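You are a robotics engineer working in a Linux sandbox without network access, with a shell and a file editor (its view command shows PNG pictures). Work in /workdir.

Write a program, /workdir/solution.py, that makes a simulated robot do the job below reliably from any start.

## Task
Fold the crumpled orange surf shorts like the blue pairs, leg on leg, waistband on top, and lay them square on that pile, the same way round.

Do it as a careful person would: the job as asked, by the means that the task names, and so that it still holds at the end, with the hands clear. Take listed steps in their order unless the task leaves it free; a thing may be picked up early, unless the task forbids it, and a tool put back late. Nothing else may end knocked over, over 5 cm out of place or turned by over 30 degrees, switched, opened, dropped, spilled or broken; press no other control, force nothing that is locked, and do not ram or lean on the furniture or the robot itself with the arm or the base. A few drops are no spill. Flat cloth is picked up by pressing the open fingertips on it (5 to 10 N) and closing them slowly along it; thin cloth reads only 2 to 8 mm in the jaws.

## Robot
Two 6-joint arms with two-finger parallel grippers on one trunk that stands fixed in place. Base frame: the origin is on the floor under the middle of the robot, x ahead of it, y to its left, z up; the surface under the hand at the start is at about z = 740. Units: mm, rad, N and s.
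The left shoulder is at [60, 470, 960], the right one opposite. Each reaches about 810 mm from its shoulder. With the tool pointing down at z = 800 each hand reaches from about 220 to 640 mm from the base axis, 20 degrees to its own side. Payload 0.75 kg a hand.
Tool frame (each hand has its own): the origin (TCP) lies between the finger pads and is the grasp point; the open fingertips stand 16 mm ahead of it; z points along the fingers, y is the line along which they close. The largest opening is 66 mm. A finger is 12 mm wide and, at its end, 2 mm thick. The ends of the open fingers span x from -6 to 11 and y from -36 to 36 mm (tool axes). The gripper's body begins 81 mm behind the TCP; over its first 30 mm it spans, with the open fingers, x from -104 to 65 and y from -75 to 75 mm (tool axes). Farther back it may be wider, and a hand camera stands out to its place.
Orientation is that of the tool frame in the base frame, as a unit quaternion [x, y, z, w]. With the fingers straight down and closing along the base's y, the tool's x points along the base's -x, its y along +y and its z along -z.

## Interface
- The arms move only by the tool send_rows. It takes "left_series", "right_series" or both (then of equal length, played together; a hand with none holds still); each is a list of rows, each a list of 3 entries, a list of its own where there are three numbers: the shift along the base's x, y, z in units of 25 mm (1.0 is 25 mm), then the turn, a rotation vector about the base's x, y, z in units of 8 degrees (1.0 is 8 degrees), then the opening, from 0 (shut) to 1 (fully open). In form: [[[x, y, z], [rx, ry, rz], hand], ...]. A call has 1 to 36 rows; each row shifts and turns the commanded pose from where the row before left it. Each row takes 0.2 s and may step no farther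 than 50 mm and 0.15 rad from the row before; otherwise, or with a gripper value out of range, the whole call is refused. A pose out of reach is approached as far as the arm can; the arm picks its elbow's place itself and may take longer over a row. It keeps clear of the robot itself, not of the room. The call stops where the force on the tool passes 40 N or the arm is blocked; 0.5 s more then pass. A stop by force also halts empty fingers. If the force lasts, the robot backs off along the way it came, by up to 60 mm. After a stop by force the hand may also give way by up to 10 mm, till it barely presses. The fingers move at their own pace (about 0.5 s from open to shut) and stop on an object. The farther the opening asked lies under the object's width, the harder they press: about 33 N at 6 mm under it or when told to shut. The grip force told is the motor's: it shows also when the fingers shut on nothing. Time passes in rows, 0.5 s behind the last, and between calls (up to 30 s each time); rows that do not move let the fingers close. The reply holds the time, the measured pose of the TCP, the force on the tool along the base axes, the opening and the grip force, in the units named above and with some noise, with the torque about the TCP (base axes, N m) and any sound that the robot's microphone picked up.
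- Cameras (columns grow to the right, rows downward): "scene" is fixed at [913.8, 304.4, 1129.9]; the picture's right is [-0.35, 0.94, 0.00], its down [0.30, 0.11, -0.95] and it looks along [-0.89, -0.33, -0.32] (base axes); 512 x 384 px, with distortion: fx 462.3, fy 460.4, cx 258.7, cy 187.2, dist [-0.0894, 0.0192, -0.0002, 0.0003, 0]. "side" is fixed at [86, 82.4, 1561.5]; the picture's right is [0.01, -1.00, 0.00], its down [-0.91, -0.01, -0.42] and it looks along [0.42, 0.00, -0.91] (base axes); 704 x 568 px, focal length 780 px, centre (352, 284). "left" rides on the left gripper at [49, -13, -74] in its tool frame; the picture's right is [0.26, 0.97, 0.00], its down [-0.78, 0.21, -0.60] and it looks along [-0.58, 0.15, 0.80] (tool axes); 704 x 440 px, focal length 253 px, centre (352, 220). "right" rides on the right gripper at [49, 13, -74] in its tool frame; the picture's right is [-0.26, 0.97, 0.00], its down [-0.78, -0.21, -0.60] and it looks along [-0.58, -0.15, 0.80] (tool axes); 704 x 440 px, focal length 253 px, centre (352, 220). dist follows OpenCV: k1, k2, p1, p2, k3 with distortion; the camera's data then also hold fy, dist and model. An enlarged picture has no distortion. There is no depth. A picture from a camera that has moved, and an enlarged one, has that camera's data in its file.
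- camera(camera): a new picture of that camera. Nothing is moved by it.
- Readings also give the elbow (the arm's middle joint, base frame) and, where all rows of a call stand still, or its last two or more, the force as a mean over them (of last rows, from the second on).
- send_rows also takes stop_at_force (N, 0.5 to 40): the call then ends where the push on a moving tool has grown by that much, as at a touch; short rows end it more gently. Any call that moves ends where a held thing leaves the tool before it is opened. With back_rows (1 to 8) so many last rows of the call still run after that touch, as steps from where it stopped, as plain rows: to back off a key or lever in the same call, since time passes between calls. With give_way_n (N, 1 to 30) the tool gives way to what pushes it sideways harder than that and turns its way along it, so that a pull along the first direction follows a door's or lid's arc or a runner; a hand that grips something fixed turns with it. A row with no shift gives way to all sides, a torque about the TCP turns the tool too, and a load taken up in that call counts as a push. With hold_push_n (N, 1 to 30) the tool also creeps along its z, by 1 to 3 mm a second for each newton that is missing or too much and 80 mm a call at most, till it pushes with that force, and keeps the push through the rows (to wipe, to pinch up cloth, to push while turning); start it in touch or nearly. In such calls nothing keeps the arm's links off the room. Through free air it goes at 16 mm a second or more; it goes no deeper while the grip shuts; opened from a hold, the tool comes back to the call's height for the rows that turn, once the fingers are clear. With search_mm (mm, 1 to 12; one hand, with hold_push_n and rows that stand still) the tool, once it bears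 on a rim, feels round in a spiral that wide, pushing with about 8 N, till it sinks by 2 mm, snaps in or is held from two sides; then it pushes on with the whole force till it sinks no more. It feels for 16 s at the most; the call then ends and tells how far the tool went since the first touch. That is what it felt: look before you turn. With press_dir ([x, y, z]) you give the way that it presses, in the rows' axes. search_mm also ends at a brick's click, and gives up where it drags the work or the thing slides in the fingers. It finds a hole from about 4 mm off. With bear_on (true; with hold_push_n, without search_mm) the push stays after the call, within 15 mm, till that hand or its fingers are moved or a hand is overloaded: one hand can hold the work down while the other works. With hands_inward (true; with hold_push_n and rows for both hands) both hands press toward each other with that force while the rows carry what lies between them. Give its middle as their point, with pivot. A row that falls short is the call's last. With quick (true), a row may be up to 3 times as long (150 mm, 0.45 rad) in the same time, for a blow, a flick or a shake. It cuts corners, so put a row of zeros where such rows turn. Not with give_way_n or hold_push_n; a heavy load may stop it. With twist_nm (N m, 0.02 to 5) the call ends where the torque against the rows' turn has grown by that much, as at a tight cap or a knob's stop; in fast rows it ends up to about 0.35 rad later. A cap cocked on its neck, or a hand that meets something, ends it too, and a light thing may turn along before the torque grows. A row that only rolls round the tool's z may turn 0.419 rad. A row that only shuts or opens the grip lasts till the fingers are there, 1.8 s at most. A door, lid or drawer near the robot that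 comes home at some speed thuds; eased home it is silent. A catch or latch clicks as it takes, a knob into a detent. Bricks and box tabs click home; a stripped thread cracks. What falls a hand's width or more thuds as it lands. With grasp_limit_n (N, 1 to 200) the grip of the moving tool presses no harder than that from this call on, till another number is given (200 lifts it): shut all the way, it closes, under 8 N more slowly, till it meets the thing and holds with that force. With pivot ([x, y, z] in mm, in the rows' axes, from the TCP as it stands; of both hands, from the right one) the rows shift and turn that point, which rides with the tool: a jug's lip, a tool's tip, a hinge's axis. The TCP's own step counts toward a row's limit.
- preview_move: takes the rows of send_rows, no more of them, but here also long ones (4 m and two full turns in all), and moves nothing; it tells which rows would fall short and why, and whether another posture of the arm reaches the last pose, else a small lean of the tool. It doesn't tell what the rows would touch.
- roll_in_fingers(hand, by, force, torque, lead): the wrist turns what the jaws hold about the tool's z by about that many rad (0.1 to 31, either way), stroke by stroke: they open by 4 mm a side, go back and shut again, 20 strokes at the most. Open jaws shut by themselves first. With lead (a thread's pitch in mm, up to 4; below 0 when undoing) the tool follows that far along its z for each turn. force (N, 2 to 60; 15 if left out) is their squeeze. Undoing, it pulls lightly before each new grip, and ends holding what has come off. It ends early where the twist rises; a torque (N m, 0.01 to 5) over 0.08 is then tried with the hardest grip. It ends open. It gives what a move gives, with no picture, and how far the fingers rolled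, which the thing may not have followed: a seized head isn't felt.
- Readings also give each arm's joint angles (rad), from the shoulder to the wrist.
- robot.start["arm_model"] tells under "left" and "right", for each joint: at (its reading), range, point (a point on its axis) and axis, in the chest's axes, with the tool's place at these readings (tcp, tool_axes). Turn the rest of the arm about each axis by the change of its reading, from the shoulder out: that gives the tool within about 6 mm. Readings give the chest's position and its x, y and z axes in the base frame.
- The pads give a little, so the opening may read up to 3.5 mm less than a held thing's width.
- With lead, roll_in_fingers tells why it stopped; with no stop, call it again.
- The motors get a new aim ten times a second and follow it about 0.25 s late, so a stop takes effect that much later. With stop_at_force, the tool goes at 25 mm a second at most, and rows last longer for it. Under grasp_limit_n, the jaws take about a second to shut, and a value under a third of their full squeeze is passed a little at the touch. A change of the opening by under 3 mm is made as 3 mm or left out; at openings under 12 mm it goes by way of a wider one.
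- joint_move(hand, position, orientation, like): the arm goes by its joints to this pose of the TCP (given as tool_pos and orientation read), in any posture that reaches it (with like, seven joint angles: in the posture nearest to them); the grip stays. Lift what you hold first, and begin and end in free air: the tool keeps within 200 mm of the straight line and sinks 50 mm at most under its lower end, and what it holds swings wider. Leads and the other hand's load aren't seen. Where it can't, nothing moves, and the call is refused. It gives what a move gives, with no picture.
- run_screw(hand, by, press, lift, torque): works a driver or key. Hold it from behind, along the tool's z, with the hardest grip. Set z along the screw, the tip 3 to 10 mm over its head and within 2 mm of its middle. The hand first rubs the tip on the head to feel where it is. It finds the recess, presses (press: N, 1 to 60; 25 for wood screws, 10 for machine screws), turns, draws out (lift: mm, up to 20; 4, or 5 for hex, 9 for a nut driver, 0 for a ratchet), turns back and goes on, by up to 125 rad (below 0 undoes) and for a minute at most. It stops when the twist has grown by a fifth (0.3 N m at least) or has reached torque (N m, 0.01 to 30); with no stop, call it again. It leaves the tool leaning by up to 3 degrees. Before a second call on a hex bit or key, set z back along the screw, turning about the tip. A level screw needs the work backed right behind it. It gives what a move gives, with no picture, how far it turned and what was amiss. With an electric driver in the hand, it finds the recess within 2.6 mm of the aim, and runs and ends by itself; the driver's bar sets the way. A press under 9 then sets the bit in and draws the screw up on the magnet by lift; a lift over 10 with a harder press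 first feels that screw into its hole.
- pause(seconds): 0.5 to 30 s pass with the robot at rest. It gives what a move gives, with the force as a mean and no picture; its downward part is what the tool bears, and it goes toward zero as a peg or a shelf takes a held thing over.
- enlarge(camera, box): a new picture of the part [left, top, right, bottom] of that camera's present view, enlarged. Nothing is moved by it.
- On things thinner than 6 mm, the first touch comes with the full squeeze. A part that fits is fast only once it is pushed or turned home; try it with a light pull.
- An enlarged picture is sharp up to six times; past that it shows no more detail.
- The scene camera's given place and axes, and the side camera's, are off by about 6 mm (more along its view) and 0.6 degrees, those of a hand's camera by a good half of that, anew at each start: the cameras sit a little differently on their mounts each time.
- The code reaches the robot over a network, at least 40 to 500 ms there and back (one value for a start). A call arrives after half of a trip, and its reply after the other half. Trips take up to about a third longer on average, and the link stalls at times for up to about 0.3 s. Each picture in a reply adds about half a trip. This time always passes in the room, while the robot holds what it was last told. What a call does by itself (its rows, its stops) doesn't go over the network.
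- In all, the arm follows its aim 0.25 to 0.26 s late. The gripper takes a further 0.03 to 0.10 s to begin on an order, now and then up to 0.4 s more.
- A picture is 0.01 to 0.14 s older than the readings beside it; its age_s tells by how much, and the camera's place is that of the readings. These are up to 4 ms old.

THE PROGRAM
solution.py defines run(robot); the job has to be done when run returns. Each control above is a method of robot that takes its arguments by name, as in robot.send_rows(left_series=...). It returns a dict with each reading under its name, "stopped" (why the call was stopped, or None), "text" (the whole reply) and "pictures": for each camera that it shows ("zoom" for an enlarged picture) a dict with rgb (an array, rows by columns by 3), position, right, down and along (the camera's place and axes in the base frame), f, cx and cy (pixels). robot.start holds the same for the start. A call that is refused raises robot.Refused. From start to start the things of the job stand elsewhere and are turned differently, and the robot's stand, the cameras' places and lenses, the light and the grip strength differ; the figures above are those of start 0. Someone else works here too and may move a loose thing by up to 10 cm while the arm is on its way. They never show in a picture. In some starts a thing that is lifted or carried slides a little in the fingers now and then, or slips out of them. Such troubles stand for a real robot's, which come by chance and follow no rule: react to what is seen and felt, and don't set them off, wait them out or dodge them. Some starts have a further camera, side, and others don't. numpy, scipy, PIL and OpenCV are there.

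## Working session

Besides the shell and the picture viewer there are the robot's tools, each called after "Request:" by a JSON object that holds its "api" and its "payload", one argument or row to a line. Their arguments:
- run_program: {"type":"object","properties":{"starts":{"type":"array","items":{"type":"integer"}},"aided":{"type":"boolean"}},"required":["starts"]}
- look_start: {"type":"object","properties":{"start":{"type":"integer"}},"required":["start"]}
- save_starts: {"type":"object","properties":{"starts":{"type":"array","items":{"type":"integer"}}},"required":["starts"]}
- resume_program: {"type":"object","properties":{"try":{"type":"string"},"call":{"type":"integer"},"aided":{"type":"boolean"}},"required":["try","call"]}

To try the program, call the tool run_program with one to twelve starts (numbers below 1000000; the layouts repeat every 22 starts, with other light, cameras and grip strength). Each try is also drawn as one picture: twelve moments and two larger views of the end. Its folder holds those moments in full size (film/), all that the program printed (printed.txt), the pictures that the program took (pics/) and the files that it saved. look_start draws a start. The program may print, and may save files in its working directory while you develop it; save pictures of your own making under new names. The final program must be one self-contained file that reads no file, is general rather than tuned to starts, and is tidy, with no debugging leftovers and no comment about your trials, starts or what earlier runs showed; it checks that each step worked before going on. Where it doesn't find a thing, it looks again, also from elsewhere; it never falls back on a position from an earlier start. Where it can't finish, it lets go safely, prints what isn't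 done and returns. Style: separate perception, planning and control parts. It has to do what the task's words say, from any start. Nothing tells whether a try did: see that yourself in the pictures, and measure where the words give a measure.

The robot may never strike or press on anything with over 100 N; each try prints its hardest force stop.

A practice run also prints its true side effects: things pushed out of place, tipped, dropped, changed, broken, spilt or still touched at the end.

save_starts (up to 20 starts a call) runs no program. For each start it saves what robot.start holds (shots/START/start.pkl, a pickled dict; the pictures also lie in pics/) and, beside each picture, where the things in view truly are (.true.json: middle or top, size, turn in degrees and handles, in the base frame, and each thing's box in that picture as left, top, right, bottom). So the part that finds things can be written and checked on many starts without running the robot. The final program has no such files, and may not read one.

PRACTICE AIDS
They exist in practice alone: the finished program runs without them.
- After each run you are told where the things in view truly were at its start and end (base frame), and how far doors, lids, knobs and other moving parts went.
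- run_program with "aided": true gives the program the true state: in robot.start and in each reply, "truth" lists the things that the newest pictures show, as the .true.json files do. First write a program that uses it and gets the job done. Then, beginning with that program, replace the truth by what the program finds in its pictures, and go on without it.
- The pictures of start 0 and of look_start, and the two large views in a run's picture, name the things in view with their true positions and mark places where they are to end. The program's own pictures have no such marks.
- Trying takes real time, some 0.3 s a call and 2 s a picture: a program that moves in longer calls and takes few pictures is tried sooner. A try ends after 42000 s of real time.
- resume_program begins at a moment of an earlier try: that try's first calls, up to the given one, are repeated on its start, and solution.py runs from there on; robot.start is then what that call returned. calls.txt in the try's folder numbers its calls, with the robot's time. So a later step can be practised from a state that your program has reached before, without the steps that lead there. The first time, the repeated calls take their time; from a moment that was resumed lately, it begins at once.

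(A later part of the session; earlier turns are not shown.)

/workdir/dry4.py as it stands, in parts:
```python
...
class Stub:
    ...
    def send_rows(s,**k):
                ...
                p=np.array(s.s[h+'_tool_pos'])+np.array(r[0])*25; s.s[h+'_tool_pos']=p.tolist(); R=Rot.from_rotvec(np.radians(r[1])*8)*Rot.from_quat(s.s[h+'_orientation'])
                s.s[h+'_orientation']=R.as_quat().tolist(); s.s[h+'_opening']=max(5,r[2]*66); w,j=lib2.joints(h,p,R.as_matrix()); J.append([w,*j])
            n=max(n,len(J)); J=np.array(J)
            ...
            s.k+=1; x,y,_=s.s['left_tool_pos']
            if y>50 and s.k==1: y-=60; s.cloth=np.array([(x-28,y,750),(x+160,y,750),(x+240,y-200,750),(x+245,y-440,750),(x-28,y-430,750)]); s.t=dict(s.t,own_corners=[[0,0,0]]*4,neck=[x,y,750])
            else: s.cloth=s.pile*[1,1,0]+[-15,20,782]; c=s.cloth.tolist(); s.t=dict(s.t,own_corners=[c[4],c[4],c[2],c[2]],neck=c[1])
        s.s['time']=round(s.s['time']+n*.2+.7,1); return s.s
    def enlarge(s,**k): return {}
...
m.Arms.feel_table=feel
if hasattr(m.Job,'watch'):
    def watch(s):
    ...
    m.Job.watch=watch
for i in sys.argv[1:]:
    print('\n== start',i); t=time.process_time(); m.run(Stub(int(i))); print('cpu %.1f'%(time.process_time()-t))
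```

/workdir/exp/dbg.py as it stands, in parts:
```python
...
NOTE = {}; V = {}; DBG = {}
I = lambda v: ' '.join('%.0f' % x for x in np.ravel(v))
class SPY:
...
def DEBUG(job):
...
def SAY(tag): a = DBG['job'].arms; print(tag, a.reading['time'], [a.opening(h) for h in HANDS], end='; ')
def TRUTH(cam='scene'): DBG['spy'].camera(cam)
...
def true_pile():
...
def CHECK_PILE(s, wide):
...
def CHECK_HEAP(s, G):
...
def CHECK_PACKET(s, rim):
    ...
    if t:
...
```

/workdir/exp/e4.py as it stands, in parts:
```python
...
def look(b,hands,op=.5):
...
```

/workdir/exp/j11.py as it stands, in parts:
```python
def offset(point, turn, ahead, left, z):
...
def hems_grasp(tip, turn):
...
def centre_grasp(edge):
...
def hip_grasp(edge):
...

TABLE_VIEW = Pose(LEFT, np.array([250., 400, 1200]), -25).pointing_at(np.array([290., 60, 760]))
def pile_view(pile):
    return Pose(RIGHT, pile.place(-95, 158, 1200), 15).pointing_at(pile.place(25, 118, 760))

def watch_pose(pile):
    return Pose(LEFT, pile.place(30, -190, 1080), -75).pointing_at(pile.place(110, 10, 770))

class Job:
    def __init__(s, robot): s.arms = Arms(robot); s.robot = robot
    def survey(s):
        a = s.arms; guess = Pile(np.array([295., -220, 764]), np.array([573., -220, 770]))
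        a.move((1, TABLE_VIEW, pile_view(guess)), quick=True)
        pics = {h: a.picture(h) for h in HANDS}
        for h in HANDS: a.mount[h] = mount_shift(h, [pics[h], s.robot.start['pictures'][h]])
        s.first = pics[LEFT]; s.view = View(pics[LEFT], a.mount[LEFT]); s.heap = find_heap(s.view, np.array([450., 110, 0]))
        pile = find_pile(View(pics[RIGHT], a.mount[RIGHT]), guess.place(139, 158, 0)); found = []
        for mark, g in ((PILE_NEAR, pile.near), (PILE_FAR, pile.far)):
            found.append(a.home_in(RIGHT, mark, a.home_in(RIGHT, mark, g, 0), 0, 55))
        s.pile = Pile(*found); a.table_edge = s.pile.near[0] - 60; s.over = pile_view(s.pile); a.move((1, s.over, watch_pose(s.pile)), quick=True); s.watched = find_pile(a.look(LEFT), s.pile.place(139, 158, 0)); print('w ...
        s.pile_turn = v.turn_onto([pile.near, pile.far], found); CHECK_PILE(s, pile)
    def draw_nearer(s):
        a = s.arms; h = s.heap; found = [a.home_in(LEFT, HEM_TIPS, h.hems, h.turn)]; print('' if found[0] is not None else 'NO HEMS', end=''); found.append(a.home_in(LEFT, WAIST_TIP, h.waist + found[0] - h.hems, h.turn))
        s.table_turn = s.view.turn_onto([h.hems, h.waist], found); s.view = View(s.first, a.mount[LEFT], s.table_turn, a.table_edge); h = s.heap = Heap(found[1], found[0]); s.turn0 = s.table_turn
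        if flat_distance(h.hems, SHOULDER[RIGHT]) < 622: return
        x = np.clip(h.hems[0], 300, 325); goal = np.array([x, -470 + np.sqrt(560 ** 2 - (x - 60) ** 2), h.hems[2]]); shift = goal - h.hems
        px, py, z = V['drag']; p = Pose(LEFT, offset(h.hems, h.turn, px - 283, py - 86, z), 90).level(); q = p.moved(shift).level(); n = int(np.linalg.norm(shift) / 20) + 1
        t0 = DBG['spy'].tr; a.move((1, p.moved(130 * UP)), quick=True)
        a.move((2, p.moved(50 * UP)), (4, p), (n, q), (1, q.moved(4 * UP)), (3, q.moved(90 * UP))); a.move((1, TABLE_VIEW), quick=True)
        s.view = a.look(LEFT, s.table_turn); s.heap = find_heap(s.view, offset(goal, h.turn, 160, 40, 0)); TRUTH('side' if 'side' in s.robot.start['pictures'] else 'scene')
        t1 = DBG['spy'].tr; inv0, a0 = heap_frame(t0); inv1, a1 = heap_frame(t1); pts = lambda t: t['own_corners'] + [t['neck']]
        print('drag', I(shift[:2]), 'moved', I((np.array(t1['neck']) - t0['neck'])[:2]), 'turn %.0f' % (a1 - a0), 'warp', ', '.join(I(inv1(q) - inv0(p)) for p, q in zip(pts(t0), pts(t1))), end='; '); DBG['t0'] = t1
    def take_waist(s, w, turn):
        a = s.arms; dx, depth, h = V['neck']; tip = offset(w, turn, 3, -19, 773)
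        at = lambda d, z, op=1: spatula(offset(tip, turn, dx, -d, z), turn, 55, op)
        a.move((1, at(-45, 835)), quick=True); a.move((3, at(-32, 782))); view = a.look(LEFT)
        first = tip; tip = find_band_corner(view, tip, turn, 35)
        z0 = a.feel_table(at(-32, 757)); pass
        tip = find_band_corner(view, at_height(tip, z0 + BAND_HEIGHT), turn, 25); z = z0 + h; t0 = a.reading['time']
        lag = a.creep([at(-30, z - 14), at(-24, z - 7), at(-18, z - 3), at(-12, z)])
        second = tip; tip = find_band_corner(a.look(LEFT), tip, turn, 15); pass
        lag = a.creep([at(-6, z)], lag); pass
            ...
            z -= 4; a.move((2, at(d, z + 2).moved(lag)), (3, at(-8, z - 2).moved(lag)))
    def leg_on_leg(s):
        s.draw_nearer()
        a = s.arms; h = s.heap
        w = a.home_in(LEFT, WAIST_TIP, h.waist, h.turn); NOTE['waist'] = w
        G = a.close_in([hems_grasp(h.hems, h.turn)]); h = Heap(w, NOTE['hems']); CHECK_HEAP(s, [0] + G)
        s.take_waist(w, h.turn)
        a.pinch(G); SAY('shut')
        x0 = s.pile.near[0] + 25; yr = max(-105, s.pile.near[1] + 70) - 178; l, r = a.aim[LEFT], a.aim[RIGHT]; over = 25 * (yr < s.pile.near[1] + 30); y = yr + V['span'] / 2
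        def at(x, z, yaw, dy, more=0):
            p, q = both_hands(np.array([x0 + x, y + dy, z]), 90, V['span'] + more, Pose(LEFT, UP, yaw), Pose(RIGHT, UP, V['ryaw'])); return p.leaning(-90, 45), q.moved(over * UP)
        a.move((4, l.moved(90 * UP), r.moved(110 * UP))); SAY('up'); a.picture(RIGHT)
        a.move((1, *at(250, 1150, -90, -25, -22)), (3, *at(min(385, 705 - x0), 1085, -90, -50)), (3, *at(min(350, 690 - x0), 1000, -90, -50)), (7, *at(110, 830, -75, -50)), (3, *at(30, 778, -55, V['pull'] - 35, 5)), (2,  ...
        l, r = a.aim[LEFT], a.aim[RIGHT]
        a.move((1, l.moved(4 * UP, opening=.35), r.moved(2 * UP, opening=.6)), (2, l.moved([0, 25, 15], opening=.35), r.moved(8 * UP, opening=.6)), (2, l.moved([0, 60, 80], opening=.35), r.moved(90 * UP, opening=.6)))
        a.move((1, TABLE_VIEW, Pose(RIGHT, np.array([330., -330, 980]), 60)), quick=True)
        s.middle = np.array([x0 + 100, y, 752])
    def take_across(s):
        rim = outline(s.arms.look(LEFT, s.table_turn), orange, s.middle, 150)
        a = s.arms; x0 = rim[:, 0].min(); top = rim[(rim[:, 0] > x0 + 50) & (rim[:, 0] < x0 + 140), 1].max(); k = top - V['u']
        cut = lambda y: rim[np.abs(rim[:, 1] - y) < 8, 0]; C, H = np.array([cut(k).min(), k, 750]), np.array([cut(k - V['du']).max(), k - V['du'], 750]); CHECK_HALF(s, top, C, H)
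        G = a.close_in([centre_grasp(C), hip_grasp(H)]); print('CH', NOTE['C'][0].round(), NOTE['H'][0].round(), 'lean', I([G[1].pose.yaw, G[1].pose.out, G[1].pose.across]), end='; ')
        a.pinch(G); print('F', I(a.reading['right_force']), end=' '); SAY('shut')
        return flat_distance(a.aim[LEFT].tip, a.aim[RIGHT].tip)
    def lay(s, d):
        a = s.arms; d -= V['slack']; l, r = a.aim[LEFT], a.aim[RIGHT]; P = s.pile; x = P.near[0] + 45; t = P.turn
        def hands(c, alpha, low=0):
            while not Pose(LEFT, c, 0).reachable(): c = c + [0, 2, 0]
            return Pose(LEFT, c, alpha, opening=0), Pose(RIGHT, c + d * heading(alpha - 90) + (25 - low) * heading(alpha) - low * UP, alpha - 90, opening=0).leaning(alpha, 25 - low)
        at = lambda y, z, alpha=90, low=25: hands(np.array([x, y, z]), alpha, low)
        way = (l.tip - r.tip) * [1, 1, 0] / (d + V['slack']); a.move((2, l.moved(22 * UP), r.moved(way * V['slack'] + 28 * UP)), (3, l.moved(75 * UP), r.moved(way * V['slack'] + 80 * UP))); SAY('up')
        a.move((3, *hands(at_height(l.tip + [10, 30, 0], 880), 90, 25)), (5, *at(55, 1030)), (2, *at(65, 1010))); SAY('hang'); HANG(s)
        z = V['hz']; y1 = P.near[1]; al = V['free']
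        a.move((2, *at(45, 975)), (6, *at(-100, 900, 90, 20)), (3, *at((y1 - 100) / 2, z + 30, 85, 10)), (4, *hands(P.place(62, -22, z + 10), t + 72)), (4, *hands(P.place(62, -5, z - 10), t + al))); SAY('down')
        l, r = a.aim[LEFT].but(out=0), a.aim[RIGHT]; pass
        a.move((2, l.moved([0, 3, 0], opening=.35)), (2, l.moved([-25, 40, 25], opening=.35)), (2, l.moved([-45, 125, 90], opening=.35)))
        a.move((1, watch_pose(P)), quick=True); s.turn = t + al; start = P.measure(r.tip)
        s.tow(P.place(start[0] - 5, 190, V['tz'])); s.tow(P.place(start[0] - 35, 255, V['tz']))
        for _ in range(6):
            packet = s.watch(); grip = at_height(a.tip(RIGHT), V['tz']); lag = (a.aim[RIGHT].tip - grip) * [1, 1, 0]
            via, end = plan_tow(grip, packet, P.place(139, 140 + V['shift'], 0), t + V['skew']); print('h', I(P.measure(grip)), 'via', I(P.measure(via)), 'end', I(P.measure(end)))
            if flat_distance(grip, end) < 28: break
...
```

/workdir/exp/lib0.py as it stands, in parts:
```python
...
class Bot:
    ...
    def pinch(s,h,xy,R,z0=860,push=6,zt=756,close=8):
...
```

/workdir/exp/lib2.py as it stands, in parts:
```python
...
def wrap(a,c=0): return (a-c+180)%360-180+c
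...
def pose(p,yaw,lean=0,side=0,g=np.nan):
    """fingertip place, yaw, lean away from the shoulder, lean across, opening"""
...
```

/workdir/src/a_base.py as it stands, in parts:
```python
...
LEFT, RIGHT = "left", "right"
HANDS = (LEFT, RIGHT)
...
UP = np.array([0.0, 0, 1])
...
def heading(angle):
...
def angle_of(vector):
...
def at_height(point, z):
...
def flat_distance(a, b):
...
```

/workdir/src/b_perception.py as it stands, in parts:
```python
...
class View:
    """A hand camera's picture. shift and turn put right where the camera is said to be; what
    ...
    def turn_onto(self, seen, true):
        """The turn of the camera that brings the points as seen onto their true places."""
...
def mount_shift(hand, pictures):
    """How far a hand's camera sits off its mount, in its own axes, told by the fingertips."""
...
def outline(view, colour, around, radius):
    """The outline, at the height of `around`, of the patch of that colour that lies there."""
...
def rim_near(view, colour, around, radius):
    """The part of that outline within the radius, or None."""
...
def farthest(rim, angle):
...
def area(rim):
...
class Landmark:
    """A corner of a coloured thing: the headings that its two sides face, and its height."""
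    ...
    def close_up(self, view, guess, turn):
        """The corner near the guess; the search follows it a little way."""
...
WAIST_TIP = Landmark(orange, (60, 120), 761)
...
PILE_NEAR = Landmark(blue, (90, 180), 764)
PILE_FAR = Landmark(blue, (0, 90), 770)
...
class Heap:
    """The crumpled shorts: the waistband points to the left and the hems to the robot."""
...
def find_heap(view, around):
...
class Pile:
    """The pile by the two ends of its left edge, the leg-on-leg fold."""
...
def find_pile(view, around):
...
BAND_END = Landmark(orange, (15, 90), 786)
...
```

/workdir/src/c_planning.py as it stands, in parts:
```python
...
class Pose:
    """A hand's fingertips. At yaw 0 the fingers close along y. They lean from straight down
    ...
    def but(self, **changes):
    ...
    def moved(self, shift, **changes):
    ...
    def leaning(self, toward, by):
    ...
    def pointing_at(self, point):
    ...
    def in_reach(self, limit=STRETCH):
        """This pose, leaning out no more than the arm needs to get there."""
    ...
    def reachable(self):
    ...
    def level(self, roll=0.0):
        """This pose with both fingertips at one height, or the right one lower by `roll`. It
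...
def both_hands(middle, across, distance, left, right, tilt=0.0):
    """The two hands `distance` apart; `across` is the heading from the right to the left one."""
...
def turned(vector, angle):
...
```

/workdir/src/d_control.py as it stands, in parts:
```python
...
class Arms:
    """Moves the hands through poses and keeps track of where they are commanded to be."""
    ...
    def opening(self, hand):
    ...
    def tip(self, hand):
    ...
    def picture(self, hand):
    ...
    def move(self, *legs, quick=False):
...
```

View /workdir/start0/pics/000_scene.png

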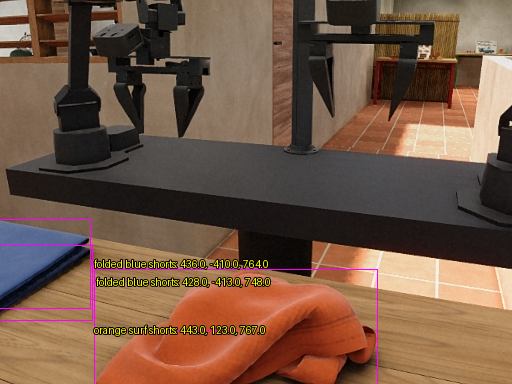

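```bash
cd /workdir && python - <<'E'
s=open('exp/j11.py').read()
a=s.index('TABLE_VIEW ='); b=s.index('    def draw_nearer'); c=s.index('    def leg_on_leg')
head=s[:a]; mid=s[b:c]
new_head='''TABLE_VIEW = Pose(LEFT, np.array([250., 400, 1200]), -25).pointing_at(np.array([290., 60, 760]))
LEFT_ASIDE = Pose(LEFT, np.array([330., 400, 960]), 0)
HALF_VIEW = Pose(RIGHT, np.array([200., -120, 1220]), 15, 10, -15)
def pile_view(pile):
    return Pose(RIGHT, pile.place(-95, 158, 1200), 15).pointing_at(pile.place(25, 118, 760))

def watch_pose(pile):
    return Pose(LEFT, pile.place(-40, -50, 1080), 45, 54, 26)

HALF_FOLD_END = Landmark(orange, (90, 180), 752)
HALF_BAND_END = Landmark(orange, (20, 90), 752)
PILE_HIP = Landmark(blue, (180, 258), 764)

@dataclass(frozen=True)
class Half:
    rim: np.ndarray
    fold_end: np.ndarray
    band_end: np.ndarray
    turn: float
    def place(self, down, out, z=752):
        return offset(self.fold_end, self.turn, out, -down, z)
    def measure(self, points):
        return (points - self.fold_end) @ np.array([heading(self.turn - 90), heading(self.turn)]).T
    def span(self, down):
        m = self.measure(self.rim); cut = m[np.abs(m[:, 0] - down) < 8, 1]
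        return cut.min(), cut.max()

def find_half(view, around):
    rim = outline(view, orange, at_height(around, 752), 150)
    if rim is None: return None
    half = Half(rim, farthest(rim, 130), None, 0.0)
    for _ in range(3):
        downs = np.arange(30, 240, 15); slope = np.polyfit(downs, [half.span(d)[0] for d in downs], 1)[0]; turn = half.turn + np.degrees(np.arctan(slope))
        ends = [mark.on(rim[np.linalg.norm(rim - farthest(rim, turn + way), axis=1) < 55], turn) for mark, way in ((HALF_FOLD_END, 130), (HALF_BAND_END, 55))]
        half = Half(rim, *ends, turn)
    return half

def find_band_end(view, guess, turn, pile):
    for radius in (110, 70):
        z = np.interp(pile.measure(guess)[1], [-60, -35, 0], [762, 778, 790]); rim = rim_near(view, orange, at_height(guess, z), radius)
        if rim is None: return None
        guess = BAND_END.on(rim[np.linalg.norm(rim - farthest(rim, turn + 50), axis=1) < 55], turn)
    return guess

def trail(axis, start, end):
    off = np.radians(wrap(axis - angle_of(start - end)))
    return axis + np.degrees(2 * np.arctan(np.tan(off / 2) * np.exp(-flat_distance(start, end) / 228)) - off)

def plan_tow(grip, axis, pile, goal, length=335):
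    plans = []
    for bulge in np.linspace(-0.2, 0.25, 19):
        for trade in range(-10, 11, 2):
            end = goal + trade * heading(pile.turn - 90); via = (grip + end) / 2 + bulge * turned(end - grip, -90)
            middle = trail(axis, grip, via); final = trail(middle, via, end)
            push = max(0, abs(wrap(angle_of(grip - via) - axis)) - 95) + max(0, abs(wrap(angle_of(via - end) - middle)) - 95)
            miss = pile.measure(end + length * heading(final - 19.6))[1] - V['n']
            plans.append((miss ** 2 + 1.5 * trade ** 2 + (25 * bulge) ** 2 + push ** 2, bulge, trade, miss, via, end))
    return min(plans, key=lambda p: p[:3])[1:]

class Job:
    def __init__(s, robot): s.arms = Arms(robot); s.robot = robot
    def turn_of(s, hand):
        view = s.arms.look(hand); seen = find_pile(view, s.pile.place(139, 120, 0))
        turn = view.turn_onto([seen.near, seen.far], [s.pile.near, s.pile.far]); print('%.0f/%.0f' % (np.degrees(Rotation.from_matrix(turn).magnitude()), seen.length), end=' '); return turn
    def survey(s):
        a = s.arms; guess = Pile(np.array([295., -220, 764]), np.array([573., -220, 770]))
        a.move((1, TABLE_VIEW, pile_view(guess)), quick=True)
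        pics = {h: a.picture(h) for h in HANDS}
        for h in HANDS: a.mount[h] = mount_shift(h, [pics[h], s.robot.start['pictures'][h]])
        s.first = pics[LEFT]; s.view = View(pics[LEFT], a.mount[LEFT]); s.heap = find_heap(s.view, np.array([450., 110, 0]))
        pile = find_pile(View(pics[RIGHT], a.mount[RIGHT]), guess.place(139, 158, 0)); found = []
        for mark, g in ((PILE_NEAR, pile.near), (PILE_FAR, pile.far)):
            found.append(a.home_in(RIGHT, mark, a.home_in(RIGHT, mark, g, 0), 0, 55))
        s.pile = Pile(*found); a.table_edge = s.pile.near[0] - 60; s.over = pile_view(s.pile); print('cams', end=' ')
        a.move((1, HALF_VIEW), quick=True); s.half_turn = s.turn_of(RIGHT)
        a.move((1, s.over), quick=True); s.pile_turn = s.turn_of(RIGHT)
        a.move((1, Pose(RIGHT, np.array([330., -620, 1000]), 0), watch_pose(s.pile)), quick=True); s.watch_turn = s.turn_of(LEFT); CHECK_PILE(s, pile)
'''
tail='''    def leg_on_leg(s):
        s.draw_nearer()
        a = s.arms; h = s.heap
        w = a.home_in(LEFT, WAIST_TIP, h.waist, h.turn); NOTE['waist'] = w
        G = a.close_in([hems_grasp(h.hems, h.turn)]); h = Heap(w, NOTE['hems']); CHECK_HEAP(s, [0] + G)
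        s.take_waist(w, h.turn)
        a.pinch(G); SAY('shut')
        x0 = s.pile.near[0] + 25; yr = V['yr']; l, r = a.aim[LEFT], a.aim[RIGHT]; y = yr + V['span'] / 2
        def at(x, z, yaw, more=0):
            p, q = both_hands(np.array([min(x0 + x, 705), y, z]), 90, V['span'] + more, Pose(LEFT, UP, yaw), Pose(RIGHT, UP, 85)); return p.leaning(-90, 45), q.moved(25 * UP)
        a.move((4, l.moved(90 * UP), r.moved(110 * UP))); SAY('up')
        down = [(3, *at(385, 1085, -90)), (3, *at(350, 1000, -90)), (8, *at(85, 815, -70)), (4, *at(0, 760, -45))]
        a.move((1, *at(250, 1150, -90, -22)), *down); SAY('held')
        if V['twice']:
            TRUTH('side' if 'side' in s.robot.start['pictures'] else 'scene'); a.move((6, *at(120, 1000, -70, -10)), (4, *at(250, 1150, -90, -10)), *down); SAY('held')
        l, r = a.aim[LEFT], a.aim[RIGHT]
        a.move((1, l.moved(4 * UP, opening=.35), r.moved(2 * UP, opening=.6)), (2, l.moved([0, 25, 15], opening=.35), r.moved(8 * UP, opening=.6)), (2, l.moved([0, 60, 80], opening=.35), r.moved(90 * UP, opening=.6)))
        s.middle = np.array([x0 + 100, y, 752])
    def look_half(s):
        s.arms.move((1, LEFT_ASIDE, HALF_VIEW), quick=True); half = find_half(s.arms.look(RIGHT, s.half_turn), s.middle); SHOW_HALF(s, half); return half
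    def smooth(s):
        a = s.arms; half = s.look_half(); x = s.pile.near[0]
        goal = np.array([x, min(215, -204 + np.sqrt(635 ** 2 - (x + 173) ** 2)) - 237, 752]); shift = goal - half.place(237, 0)
        p = Pose(LEFT, half.place(*V['smooth']), 90 + half.turn).level(); q = p.moved(shift).level()
        a.move((1, p.moved(110 * UP)), quick=True)
        a.move((2, p.moved(45 * UP)), (3, p), (int(np.linalg.norm(shift) / 15) + 1, q), (1, q.moved(4 * UP)), (3, q.moved(90 * UP)))
        print('pull', I(shift[:2]), end='; '); s.middle = s.middle + shift; return half.fold_end + 0.9 * shift, half.turn
    def take_across(s, guess, turn):
        a = s.arms; n = a.home_in(LEFT, HALF_FOLD_END, guess, turn, 80); half = s.look_half(); print('left N', I((n - half.fold_end)[:2]), end='; ')
        C = half.place(V['u'], half.span(V['u'])[0], 750) + (n - half.fold_end) * [1, 1, 0]
        u = min(np.arange(230, 320, 3), key=lambda u: abs(flat_distance(half.place(u, half.span(u)[1] - V['inset']), half.band_end) - V['hw'])); H = half.place(u, half.span(u)[1], 750); print('uH', u, end=' ')
        for attempt in range(3):
            G = a.close_in([centre_grasp(C), hip_grasp(H)]); print('CH', I(NOTE['C'][:2]), ',', I(NOTE['H'][:2]), 'lean', I([G[1].pose.yaw, G[1].pose.out, G[1].pose.across]), end='; ')
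            a.pinch(G); print('F', I(a.reading['right_force']), end=' '); SAY('shut')
            l, r = a.aim[LEFT], a.aim[RIGHT]; d = flat_distance(l.tip, r.tip); way = (l.tip - r.tip) * [1, 1, 0] / d
            a.move((2, l.moved(22 * UP), r.moved(way * V['slack'] + 28 * UP)), (2, l.moved(45 * UP), r.moved(way * V['slack'] + 50 * UP))); SAY('up')
            if a.opening(LEFT) > 2 and a.opening(RIGHT) > 5.2: return d - V['slack']
            a.move((3, l.moved(10 * UP), r.moved(22 * UP)), (3, l.moved(10 * UP, opening=.7), r.moved(14 * UP, opening=1)), (3, l.moved([-10, 0, 90], opening=.7), r.moved(110 * UP, opening=1)))
            C, H = NOTE['C'], NOTE['H']; V['press'] -= 3; s.look_half()
    def lay(s, d):
        a = s.arms; l = a.aim[LEFT]; P = s.pile; x = P.near[0] + 45; t = P.turn
        def hands(c, alpha, low=0):
            while not Pose(LEFT, c, 0).reachable(): c = c + [0, 2, 0]
            return Pose(LEFT, c, alpha, opening=0), Pose(RIGHT, c + d * heading(alpha - 90) + (25 - low) * heading(alpha) - low * UP, alpha - 90, opening=0).leaning(alpha, 25 - low)
        at = lambda y, z, alpha=90, low=25: hands(np.array([x, y, z]), alpha, low); al = V['free']
        if V['direct']:
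            on = lambda k, z, low: hands(P.place(66, -8, z) + k * heading(t + al), t + al, low)
            a.move((4, *hands(at_height(l.tip + [10, 15, 0], 880), 90, 25)), (5, *at(20, 1060))); SAY('hang'); HANG(s)
            a.move((10, *on(255, 1065, 25)), (3, *on(245, 975, 25)), (6, *on(120, 895, 15)), (4, *on(45, 850, 5)), (3, *on(0, 822, 0))); SAY('down')
        else:
            a.move((4, *hands(at_height(l.tip + [10, 30, 0], 880), 90, 25)), (5, *at(55, 1030)), (2, *at(65, 1010))); SAY('hang'); HANG(s); z = 830; y1 = P.near[1]
            a.move((2, *at(45, 975)), (6, *at(-100, 900, 90, 20)), (3, *at((y1 - 100) / 2, z + 30, 85, 10)), (4, *hands(P.place(62, -22, z + 10), t + 72)), (4, *hands(P.place(62, -5, z - 10), t + al))); SAY('down')
        l, r = a.aim[LEFT].but(out=0), a.aim[RIGHT]
        a.move((2, l.moved([0, 3, 0], opening=.35)), (2, l.moved([-25, 40, 25], opening=.35)), (2, l.moved([-45, 125, 90], opening=.35)))
        a.move((1, watch_pose(P)), quick=True); s.axis = t + al + (64 if V['direct'] else 74); goal = P.place(*V['end'], V['tz']); error = np.zeros(3); print()
        if not V['direct']: s.watch(error); s.tow(P.place(190, 245, V['tz']))
        for stop in (140, 80, None):
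            s.watch(error); grip = at_height(a.tip(RIGHT), V['tz']) - error; lag = (a.aim[RIGHT].tip - grip) * [1, 1, 0]
            if stop is None:
                seen = PILE_HIP.close_up(a.look(RIGHT), P.place(-4, 280, 764), t); miss = None if seen is None else (seen - P.place(-4, 280, 764)) * [1, 1, 0]; print('hip', None if seen is None else I(P.measure(seen)), end=' ')
                if miss is not None and np.linalg.norm(miss) < 30: goal = goal + miss
            bulge, trade, miss, via, end = plan_tow(grip, s.axis, P, goal); print('bulge %.2f trade %d miss %.0f' % (bulge, trade, miss))
            path = np.concatenate([np.linspace(grip, via, 20), np.linspace(via, end, 20)[1:]]); last = len(path) - 1 if stop is None else max(3, np.argmax(P.measure(path)[:, 0] < stop))
            s.tow(*[p + lag for p in ([via] if last > 21 else []) + [path[last]]])
        h = a.aim[RIGHT].but(tip=at_height(end + lag, 792))
        a.move((2, h)); s.watch(error); a.picture(RIGHT); a.move((2, h.moved([-6, 0, 2], opening=.45)), (3, h.moved([-12, 0, 70], opening=.45)))
        a.move((1, s.over, LEFT_ASIDE), quick=True)
    def tow(s, *goals):
        a = s.arms; here = a.aim[RIGHT].tip; legs = []
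        for goal in goals:
            for there in np.linspace(here, goal, int(flat_distance(goal, here) / 22) + 2)[1:]:
                s.axis = trail(s.axis, here, there); here = there; turn = s.axis - 64
                legs.append((1, Pose(RIGHT, here, turn - 90, opening=0).leaning(turn, np.clip((s.pile.measure(here)[0] - 60) / 6, 0, 30)).in_reach()))
        a.move(*legs)
    def watch(s, error):
        a = s.arms; P = s.pile; grip = a.tip(RIGHT) - error; guess = grip + 335 * heading(s.axis - 19.6)
        n = find_band_end(a.look(LEFT, s.watch_turn), guess, s.axis - 64, P); t = DBG['spy'].tr; p = true_pile() if DBG['spy'].blue else P
        print(' h', I(P.measure(grip)), 'pred', I(P.measure(guess)), 'N', None if n is None else I(P.measure(n)), '/', I(p.measure(np.array(t['neck']))) if t else '', a.opening(RIGHT), end=' ')
        if n is not None:
            side = np.clip((P.measure(grip)[1] - P.measure(n)[1]) / 335, -1, 1); by_side = P.turn + np.degrees(np.arcsin(side)); w = np.clip((62 - by_side + P.turn) / 10, 0, 1) * np.clip((P.measure(n)[0] - P.measure(grip)[0] - 100) / 50, 0, 1)
            s.axis = w * by_side + (1 - w) * angle_of(n - grip) + 19.6
    def packet(s):
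        rim = outline(s.arms.look(RIGHT, s.pile_turn), orange, s.pile.place(120, 140, 782), 100)
        if rim is not None: CHECK_PACKET(s, rim)

def HANG(s):
    s.arms.picture(LEFT); t = DBG['spy'].tr; h = s.arms.tip(RIGHT)
    if t: print('[', ', '.join(I(np.subtract(q, h)[[0, 2]]) for q in t['own_corners'] + [t['neck']]), ']', end=' ')

def SHOW_HALF(s, half):
    t = DBG['spy'].tr; print('\\n half turn %.0f N' % half.turn, I(half.fold_end[:2]), 'W', I(half.measure(half.band_end)), 'area %.0f' % (area(half.rim) / 1e3), 'out', I([half.span(u)[1] for u in (200, 270, 340, 400)]), end=' ')
    if t:
        c = np.array(t['own_corners']); print('| err N', I((half.fold_end - t['neck'])[:2]), 'W', I((half.band_end - c[2:].mean(0))[:2]), 'O', I(half.measure(c[0])), ',', I(half.measure(c[1])), 'dW %.0f' % flat_distance(c[2], c[3]), 'top %.0f' % t['top_z'], 'open', t['lies_open'], end='; ')
        DBG['bad'] = flat_distance(c[0], c[1]) > 90 or flat_distance(c[2], c[3]) > 75

def run(robot):
    job = Job(SPY(robot)); DEBUG(job)
    try:
        job.survey(); job.leg_on_leg(); n = job.smooth()
        if DBG.get('bad'): job.look_half(); return
        d = job.take_across(*n)
        if d: job.lay(d); job.packet()
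    except Exception:
        import traceback; print(traceback.format_exc()[-600:])

def variant_values(k):
    return dict(neck=(5, 19, 24.5), lvl=26, rake=(0, 14), u=237, hw=272, span=422, drag=(415, 100, 737), inset=42, press=718, slack=18, tz=805, yr=-320, twice=k % 3 == 2, smooth=(55, 135, 729), direct=k % 2, free=[52, 45][k % 2], end=(28, 242), n=8)
'''
open('exp/j12.py','w').write(head+new_head+mid+tail)
d=open('dry4.py').read()
d=d[:d.index("if hasattr(m.Job,'watch')")]+"m.find_band_end=lambda v,g,t,p:g\n"+d[d.index("for i in sys.argv"):]
d=d.replace("""if y>50 and s.k==1: y-=60; s.cloth=np.array([(x-28,y,750),(x+160,y,750),(x+240,y-200,750),(x+245,y-440,750),(x-28,y-430,750)]); s.t=dict(s.t,own_corners=[[0,0,0]]*4,neck=[x,y,750])""",
"""if s.k==1: y-=45; s.cloth=np.array([(x-15,y,750),(x+170,y,750),(x+255,y-230,750),(x+275,y-440,750),(x-15,y-430,750)]); s.t=dict(s.t,own_corners=[[0,0,0]]*4,neck=[x,y,750]); s.pulled=False""")
d=d.replace("        s.s['time']=round(s.s['time']+n*.2","        if s.k==1 and not s.pulled and len(k.get('left_series',[]))>10 and 'right_series' not in k: s.cloth=s.cloth+np.sum([r[0] for r in k['left_series']],0)*[25,25,0]; s.pulled=True\n        s.s['time']=round(s.s['time']+n*.2")
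d=d.replace("max(5,r[2]*66)","max(5.5,r[2]*66)")
open('dry4.py','w').write(d)
E
python mk2.py exp/j12.py 13 14 15 7 6 18 19 4 9 0 21 11 && python dry4.py 13 14 15 7 6 18 19 4 9 0 21 11 2>&1 | cut -c1-900
```

```text
== start 13
variant 0; cams 1/279 2/281 1/277 pile err 4 1 , 4 -3 cam 2; drag -11 -142 moved 0 0 turn 0 warp 0 0, 0 0, 0 0, 0 0, 0 0; | d 19 (0 0 1) 5.5 shut 52.3 [5.5, 5.5]; up 53.8 [5.5, 5.5]; held 60.9 [5.5, 5.5]; 
 half turn -1 N 363 130 W 1 185 area 109 out 262 275 283 288 | err N -10 2 W 548 127 O 136 -361 , 136 -361 dW 0 top 825 open 0.24; pull -11 28; 
 half turn -1 N 351 157 W -1 189 area 110 out 264 276 284 289 | err N -21 29 W 540 155 O 162 -349 , 162 -349 dW 0 top 825 open 0.24; left N -5 1; uH 266 CH 346 -79 , 624 -113 lean 0 15 -10; F -0 0 -0 shut 81.5 [5.5, 5.5]; up 83.0 [5.5, 5.5]; hang 85.9 [5.5, 5.5]; [ -592 -985, -592 -985, -592 -985, -592 -985, -219 -235 ] down 90.7 [5.5, 5.5]; 
 h 234 97 pred 139 -224 N 139 -224 / 266 -17 5.5  h 190 245 pred 236 -87 N 236 -87 / 266 -17 5.5 bulge -0.05 trade -4 miss 7
 h 139 248 pred 258 -65 N 258 -65 / 266 -17 5.5 bulge 0.02 trade -2 miss 7
 h 78 241 pred 275 -29 N 275 -29 / 266 -17 5.5 hip 39 284 bulge 0.05 trade -2 miss 7
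 h 28 240 pred 276 15 N 276 15 / 266 -17 5.5 
seen -18 270 -19 300 | O0 183 297, O1 183 297, W2 263 168, W3 263 168, N 266 -17 top 825 t 107.6; cpu 1.4

== start 14
variant 1; cams 1/282 2/280 1/279 pile err 6 3 , 6 -2 cam 2; drag 17 -110 moved 0 0 turn 0 warp 0 0, 0 0, 0 0, 0 0, 0 0; | d 19 (0 0 1) 5.5 shut 51.5 [5.5, 5.5]; up 53.0 [5.5, 5.5]; held 60.1 [5.5, 5.5]; 
 half turn -1 N 320 132 W -1 189 area 111 out 266 277 284 289 | err N -4 4 W 510 129 O 138 -318 , 138 -318 dW 0 top 825 open 0.24; pull -15 83; 
 half turn -1 N 307 216 W -2 190 area 111 out 265 279 286 291 | err N -18 88 W 497 213 O 223 -302 , 223 -302 dW 0 top 825 open 0.24; left N -13 -5; uH 266 CH 297 -26 , 575 -56 lean 0 15 -13; F 0 0 0 shut 81.3 [5.5, 5.5]; up 82.8 [5.5, 5.5]; hang 85.3 [5.5, 5.5]; [ -545 -1035, -545 -1035, -545 -1035, -545 -1035, -220 -285 ] down 91.5 [5.5, 5.5]; 
 h 224 115 pred 228 -220 N 228 -220 / 266 -17 5.5 bulge -0.02 trade 0 miss 1
 h 139 176 pred 273 -131 N 273 -131 / 266 -17 5.5 bulge 0.00 trade 0 miss 1
 h 78 213 pred 279 -55 N 279 -55 / 266 -17 5.5 hip None bulge 0.00 trade 0 miss 1
 h 28 242 pred 268 9 N 268 9 / 266 -17 5.5 seen -19 269 -21 300 | O0 183 297, O1 183 297, W2 263 168, W3 263 168, N 266 -17 top 825 t 106.8; cpu 1.4

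== start 15
variant 2; cams 1/279 2/278 1/278 pile err 5 5 , 5 0 cam 2; | d 19 (0 -0 1) 5.5 shut 41.6 [5.5, 5.5]; up 43.1 [5.5, 5.5]; held 50.0 [5.5, 5.5]; held 56.8 [5.5, 5.5]; 
 half turn -1 N 320 131 W -1 188 area 109 out 260 275 282 287 | err N -4 3 W 507 128 O 137 -317 , 137 -317 dW 0 top 825 open 0.24; pull -16 84; 
 half turn -1 N 305 215 W -1 188 area 109 out 260 274 281 288 | err N -19 87 W 493 213 O 220 -301 , 220 -301 dW 0 top 825 open 0.24; left N -8 -5; uH 266 CH 297 -27 , 568 -56 lean 0 12 -11; F -0 -1 1 shut 78.0 [5.5, 5.5]; up 79.5 [5.5, 5.5]; hang 82.4 [5.5, 5.5]; [ -535 -985, -535 -985, -535 -985, -535 -985, -212 -235 ] down 87.2 [5.5, 5.5]; 
 h 228 93 pred 133 -228 N 133 -228 / 266 -17 5.5  h 190 245 pred 232 -87 N 232 -87 / 266 -17 5.5 bulge -0.05 trade -2 miss 6
 h 139 249 pred 254 -66 N 254 -66 / 266 -17 5.5 bulge 0.02 trade -2 miss 4
 h 78 241 pred 272 -31 N 272 -31 / 266 -17 5.5 hip 35 284 bulge 0.02 trade -2 miss 4
 h 28 240 pred 274 12 N 274 12 / 266 -17 5.5 seen -18 266 -19 299 | O0 183 297, O1 183 297, W2 263 168, W3 263 168, N 266 -17 top 825 t 104.5; cpu 1.2

== start 7
variant 3; cams 1/281 2/280 1/276 pile err 1 5 , 1 1 cam 2; | d 19 (0 -0 1) 5.5 shut 41.6 [5.5, 5.5]; up 43.1 [5.5, 5.5]; held 50.0 [5.5, 5.5]; 
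 half turn -1 N 310 134 W -1 189 area 111 out 263 277 281 289 | err N -9 5 W 499 131 O 139 -308 , 139 -308 dW 0 top 825 open 0.24; pull -10 81; 
 half turn -1 N 301 216 W -1 189 area 111 out 263 274 281 288 | err N -18 87 W 490 214 O 221 -298 , 221 -298 dW 0 top 825 open 0.24; left N -6 -1; uH 269 CH 290 -22 , 567 -58 lean 0 12 -11; F -1 -1 1 shut 71.2 [5.5, 5.5]; up 72.7 [5.5, 5.5]; hang 75.2 [5.5, 5.5]; [ -538 -1035, -538 -1035, -538 -1035, -538 -1035, -219 -285 ] down 81.4 [5.5, 5.5]; 
 h 223 114 pred 227 -221 N 227 -221 / 266 -17 5.5 bulge -0.02 trade 0 miss -0
 h 139 176 pred 272 -132 N 272 -132 / 266 -17 5.5 bulge 0.00 trade 0 miss -0
 h 78 212 pred 278 -56 N 278 -56 / 266 -17 5.5 hip None bulge 0.00 trade 0 miss -0
 h 28 242 pred 267 8 N 267 8 / 266 -17 5.5 seen -18 270 -20 299 | O0 183 297, O1 183 297, W2 263 168, W3 263 168, N 266 -17 top 825 t 96.5; cpu 1.1

== start 6
variant 4; cams 1/280 2/278 1/279 pile err 2 2 , 2 -2 cam 2; | d 19 (0 0 1) 5.5 shut 41.6 [5.5, 5.5]; up 43.1 [5.5, 5.5]; held 50.0 [5.5, 5.5]; 
 half turn -1 N 313 130 W -1 187 area 109 out 261 275 282 287 | err N -8 1 W 500 127 O 135 -310 , 135 -310 dW 0 top 825 open 0.24; pull -12 85; 
 half turn -1 N 301 216 W -2 189 area 110 out 262 279 284 288 | err N -19 87 W 490 213 O 223 -296 , 223 -296 dW 0 top 825 open 0.24; left N -8 -1; uH 266 CH 293 -22 , 565 -57 lean 0 12 -11; F -0 -0 -0 shut 71.2 [5.5, 5.5]; up 72.7 [5.5, 5.5]; hang 75.6 [5.5, 5.5]; [ -534 -985, -534 -985, -534 -985, -534 -985, -214 -235 ] down 80.4 [5.5, 5.5]; 
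 h 229 94 pred 135 -227 N 135 -227 / 266 -17 5.5  h 190 245 pred 233 -87 N 233 -87 / 266 -17 5.5 bulge -0.05 trade -2 miss 7
 h 139 249 pred 255 -66 N 255 -66 / 266 -17 5.5 bulge 0.02 trade -2 miss 5
 h 78 241 pred 273 -31 N 273 -31 / 266 -17 5.5 hip None bulge 0.05 trade -2 miss 5
 h 28 240 pred 274 13 N 274 13 / 266 -17 5.5 seen -18 267 -20 297 | O0 183 297, O1 183 297, W2 263 168, W3 263 168, N 266 -17 top 825 t 97.7; cpu 1.0

== start 18
variant 5; cams 1/277 2/276 1/273 pile err 3 -1 , 2 -6 cam 2; | d 19 (0 -0 1) 5.5 shut 41.6 [5.5, 5.5]; up 43.1 [5.5, 5.5]; held 50.0 [5.5, 5.5]; held 56.8 [5.5, 5.5]; 
 half turn -1 N 315 122 W -0 186 area 107 out 258 272 279 283 | err N -6 -6 W 501 119 O 128 -313 , 128 -313 dW 0 top 825 open 0.24; pull -14 93; 
 half turn -1 N 304 214 W -2 186 area 108 out 262 273 280 285 | err N -17 86 W 490 212 O 222 -299 , 222 -299 dW 0 top 825 open 0.24; left N -10 12; uH 266 CH 289 -11 , 561 -58 lean 0 10 -9; F -0 0 -0 shut 79.4 [5.5, 5.5]; up 80.9 [5.5, 5.5]; hang 83.4 [5.5, 5.5]; [ -537 -1035, -537 -1035, -537 -1035, -537 -1035, -216 -285 ] down 89.6 [5.5, 5.5]; 
 h 221 112 pred 225 -223 N 225 -223 / 266 -17 5.5 bulge -0.05 trade 0 miss 1
 h 136 183 pred 272 -123 N 272 -123 / 266 -17 5.5 bulge 0.00 trade 0 miss 0
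 h 79 214 pred 278 -56 N 278 -56 / 266 -17 5.5 hip None bulge 0.00 trade 0 miss 0
 h 28 242 pred 268 8 N 268 8 / 266 -17 5.5 seen -16 266 -20 295 | O0 183 297, O1 183 297, W2 263 168, W3 263 168, N 266 -17 top 825 t 104.89999999999999; cpu 1.2

== start 19
variant 6; cams 0/280 2/282 1/278 pile err 1 3 , 0 -2 cam 2; drag 8 -117 moved 0 0 turn 0 warp 0 0, 0 0, 0 0, 0 0, 0 0; | d 19 (0 0 1) 5.5 shut 51.3 [5.5, 5.5]; up 52.8 [5.5, 5.5]; held 59.9 [5.5, 5.5]; 
 half turn -0 N 302 130 W -0 188 area 110 out 263 277 281 285 | err N -18 2 W 490 130 O 131 -301 , 131 -301 dW 0 top 825 open 0.24; pull -6 85; 
 half turn -0 N 296 215 W -0 188 area 110 out 261 275 282 287 | err N -23 87 W 485 215 O 215 -296 , 215 -296 dW 0 top 825 open 0.24; left N -2 1; uH 269 CH 295 -20 , 574 -54 lean 0 15 -13; F 1 0 1 shut 81.1 [5.5, 5.5]; up 82.6 [5.5, 5.5]; hang 85.5 [5.5, 5.5]; [ -541 -985, -541 -985, -541 -985, -541 -985, -221 -235 ] down 90.3 [5.5, 5.5]; 
 h 235 99 pred 141 -223 N 141 -223 / 266 -17 5.5  h 190 245 pred 237 -87 N 237 -87 / 266 -17 5.5 bulge -0.05 trade -4 miss 8
 h 139 248 pred 259 -65 N 259 -65 / 266 -17 5.5 bulge 0.02 trade -2 miss 8
 h 78 241 pred 276 -29 N 276 -29 / 266 -17 5.5 hip None bulge 0.08 trade -2 miss 7
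 h 28 240 pred 276 15 N 276 15 / 266 -17 5.5 seen -19 271 -21 297 | O0 183 297, O1 183 297, W2 263 168, W3 263 168, N 266 -17 top 825 t 107.39999999999999; cpu 1.0

== start 4
variant 7; cams 1/282 2/282 1/280 pile err 4 3 , 4 -1 cam 2; drag -29 -76 moved 0 0 turn 0 warp 0 0, 0 0, 0 0, 0 0, 0 0; | d 19 (0 0 1) 5.5 shut 51.3 [5.5, 5.5]; up 52.8 [5.5, 5.5]; held 59.9 [5.5, 5.5]; 
 half turn -1 N 316 134 W 0 189 area 111 out 264 275 282 289 | err N -6 5 W 505 130 O 139 -314 , 139 -314 dW 0 top 825 open 0.24; pull -14 81; 
 half turn -1 N 304 215 W -1 189 area 112 out 264 275 282 289 | err N -18 87 W 493 213 O 220 -300 , 220 -300 dW 0 top 825 open 0.24; left N -11 -7; uH 266 CH 297 -29 , 572 -55 lean 0 13 -12; F 0 -0 -0 shut 81.1 [5.5, 5.5]; up 82.6 [5.5, 5.5]; hang 85.1 [5.5, 5.5]; [ -538 -1035, -538 -1035, -538 -1035, -538 -1035, -216 -285 ] down 91.3 [5.5, 5.5]; 
 h 221 112 pred 225 -223 N 225 -223 / 266 -17 5.5 bulge -0.05 trade 0 miss 1
 h 136 183 pred 272 -124 N 272 -124 / 266 -17 5.5 bulge 0.00 trade 0 miss 0
 h 79 214 pred 278 -56 N 278 -56 / 266 -17 5.5 hip None bulge 0.00 trade 0 miss 0
 h 28 242 pred 268 8 N 268 8 / 266 -17 5.5 seen -18 270 -21 300 | O0 183 297, O1 183 297, W2 263 168, W3 263 168, N 266 -17 top 825 t 106.39999999999999; cpu 0.9

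== start 9
variant 8; cams 0/278 2/280 1/278 pile err 1 4 , -0 -1 cam 2; drag 0 -79 moved 0 0 turn 0 warp 0 0, 0 0, 0 0, 0 0, 0 0; | d 19 (0 0 1) 5.5 shut 50.9 [5.5, 5.5]; up 52.4 [5.5, 5.5]; held 59.3 [5.5, 5.5]; held 66.1 [5.5, 5.5]; 
 half turn -0 N 301 131 W -1 186 area 110 out 262 273 280 288 | err N -17 2 W 488 131 O 131 -301 , 131 -301 dW 0 top 825 open 0.24; pull -6 84; 
 half turn -1 N 295 215 W -2 189 area 110 out 264 278 286 291 | err N -24 87 W 484 215 O 219 -293 , 219 -293 dW 0 top 825 open 0.24; left N 3 -3; uH 266 CH 299 -25 , 571 -54 lean 0 13 -12; F 2 3 0 shut 87.3 [5.5, 5.5]; up 88.8 [5.5, 5.5]; hang 91.7 [5.5, 5.5]; [ -532 -985, -532 -985, -532 -985, -532 -985, -213 -235 ] down 96.5 [5.5, 5.5]; 
 h 229 94 pred 134 -228 N 134 -228 / 266 -17 5.5  h 190 245 pred 233 -87 N 233 -87 / 266 -17 5.5 bulge -0.05 trade -2 miss 6
 h 139 249 pred 254 -66 N 254 -66 / 266 -17 5.5 bulge 0.02 trade -2 miss 5
 h 78 241 pred 273 -31 N 273 -31 / 266 -17 5.5 hip None bulge 0.05 trade -2 miss 4
 h 28 240 pred 274 12 N 274 12 / 266 -17 5.5 seen -18 269 -20 300 | O0 183 297, O1 183 297, W2 263 168, W3 263 168, N 266 -17 top 825 t 113.8; cpu 0.9

== start 0
variant 9; cams 1/280 2/279 1/279 pile err -0 4 , -1 -0 cam 2; | d 19 (0 0 1) 5.5 shut 42.0 [5.5, 5.5]; up 43.5 [5.5, 5.5]; held 50.4 [5.5, 5.5]; 
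 half turn -1 N 307 132 W -1 188 area 110 out 261 275 282 286 | err N -11 3 W 495 129 O 137 -305 , 137 -305 dW 0 top 825 open 0.24; pull -9 83; 
 half turn -1 N 300 216 W -2 188 area 110 out 263 274 281 288 | err N -18 87 W 489 214 O 221 -296 , 221 -296 dW 0 top 825 open 0.24; left N -2 -5; uH 266 CH 295 -26 , 563 -56 lean 0 12 -11; F -0 0 -0 shut 71.6 [5.5, 5.5]; up 73.1 [5.5, 5.5]; hang 75.6 [5.5, 5.5]; [ -527 -1035, -527 -1035, -527 -1035, -527 -1035, -209 -285 ] down 81.8 [5.5, 5.5]; 
 h 216 107 pred 220 -228 N 220 -228 / 266 -17 5.5 bulge -0.08 trade 0 miss -1
 h 137 184 pred 267 -124 N 267 -124 / 266 -17 5.5 bulge -0.02 trade 0 miss -1
 h 78 219 pred 274 -53 N 274 -53 / 266 -17 5.5 hip None bulge 0.00 trade 0 miss -1
 h 28 242 pred 267 7 N 267 7 / 266 -17 5.5 seen -18 268 -21 298 | O0 183 297, O1 183 297, W2 263 168, W3 263 168, N 266 -17 top 825 t 97.1; cpu 0.9

== start 21
variant 10; cams 1/279 2/280 1/283 pile err 2 -2 , 2 -7 cam 2; drag 0 -86 moved 0 0 turn 0 warp 0 0, 0 0, 0 0, 0 0, 0 0; | d 19 (0 0 1) 5.5 shut 51.3 [5.5, 5.5]; up 52.8 [5.5, 5.5]; held 59.9 [5.5, 5.5]; 
 half turn -1 N 309 124 W -0 186 area 109 out 260 274 281 285 | err N -11 -4 W 496 122 O 127 -308 , 127 -308 dW 0 top 825 open 0.24; pull -11 91; 
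 half turn -1 N 301 215 W -1 186 area 109 out 261 274 282 286 | err N -20 87 W 487 214 O 218 -298 , 218 -298 dW 0 top 825 open 0.24; left N -4 6; uH 266 CH 293 -16 , 570 -54 lean 0 13 -12; F 0 0 -0 shut 81.3 [5.5, 5.5]; up 82.8 [5.5, 5.5]; hang 85.7 [5.5, 5.5]; [ -540 -985, -540 -985, -540 -985, -540 -985, -219 -235 ] down 90.5 [5.5, 5.5]; 
 h 233 97 pred 139 -224 N 139 -224 / 266 -17 5.5  h 190 245 pred 236 -87 N 236 -87 / 266 -17 5.5 bulge -0.05 trade -4 miss 7
 h 139 248 pred 257 -65 N 257 -65 / 266 -17 5.5 bulge 0.02 trade -2 miss 7
 h 78 241 pred 275 -30 N 275 -30 / 266 -17 5.5 hip 33 278 bulge 0.05 trade -2 miss 6
 h 28 240 pred 276 14 N 276 14 / 266 -17 5.5 seen -18 269 -20 298 | O0 183 297, O1 183 297, W2 263 168, W3 263 168, N 266 -17 top 825 t 107.8; cpu 1.1

== start 11
variant 11; cams 1/280 2/279 1/278 pile err 4 3 , 4 -2 cam 2; | d 19 (0 0 1) 5.5 shut 41.8 [5.5, 5.5]; up 43.3 [5.5, 5.5]; held 50.2 [5.5, 5.5]; held 57.0 [5.5, 5.5]; 
 half turn -1 N 317 130 W -1 187 area 109 out 262 276 280 288 | err N -6 1 W 504 127 O 136 -314 , 136 -314 dW 0 top 825 open 0.24; pull -14 85; 
 half turn -1 N 305 214 W -1 187 area 109 out 262 273 280 287 | err N -18 86 W 492 212 O 219 -302 , 219 -302 dW 0 top 825 open 0.24; left N -13 2; uH 269 CH 292 -20 , 568 -59 lean 0 12 -11; F -1 -1 -0 shut 78.2 [5.5, 5.5]; up 79.7 [5.5, 5.5]; hang 82.2 [5.5, 5.5]; [ -541 -1035, -541 -1035, -541 -1035, -541 -1035, -218 -285 ] down 88.4 [5.5, 5.5]; 
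 h 223 114 pred 227 -221 N 227 -221 / 266 -17 5.5 bulge -0.02 trade 0 miss -0
 h 139 176 pred 272 -132 N 272 -132 / 266 -17 5.5 bulge 0.00 trade 0 miss -0
 h 78 212 pred 278 -56 N 278 -56 / 266 -17 5.5 hip None bulge 0.00 trade 0 miss -0
 h 28 242 pred 267 8 N 267 8 / 266 -17 5.5 seen -17 269 -20 298 | O0 183 297, O1 183 297, W2 263 168, W3 263 168, N 266 -17 top 825 t 103.5; cpu 1.0
```

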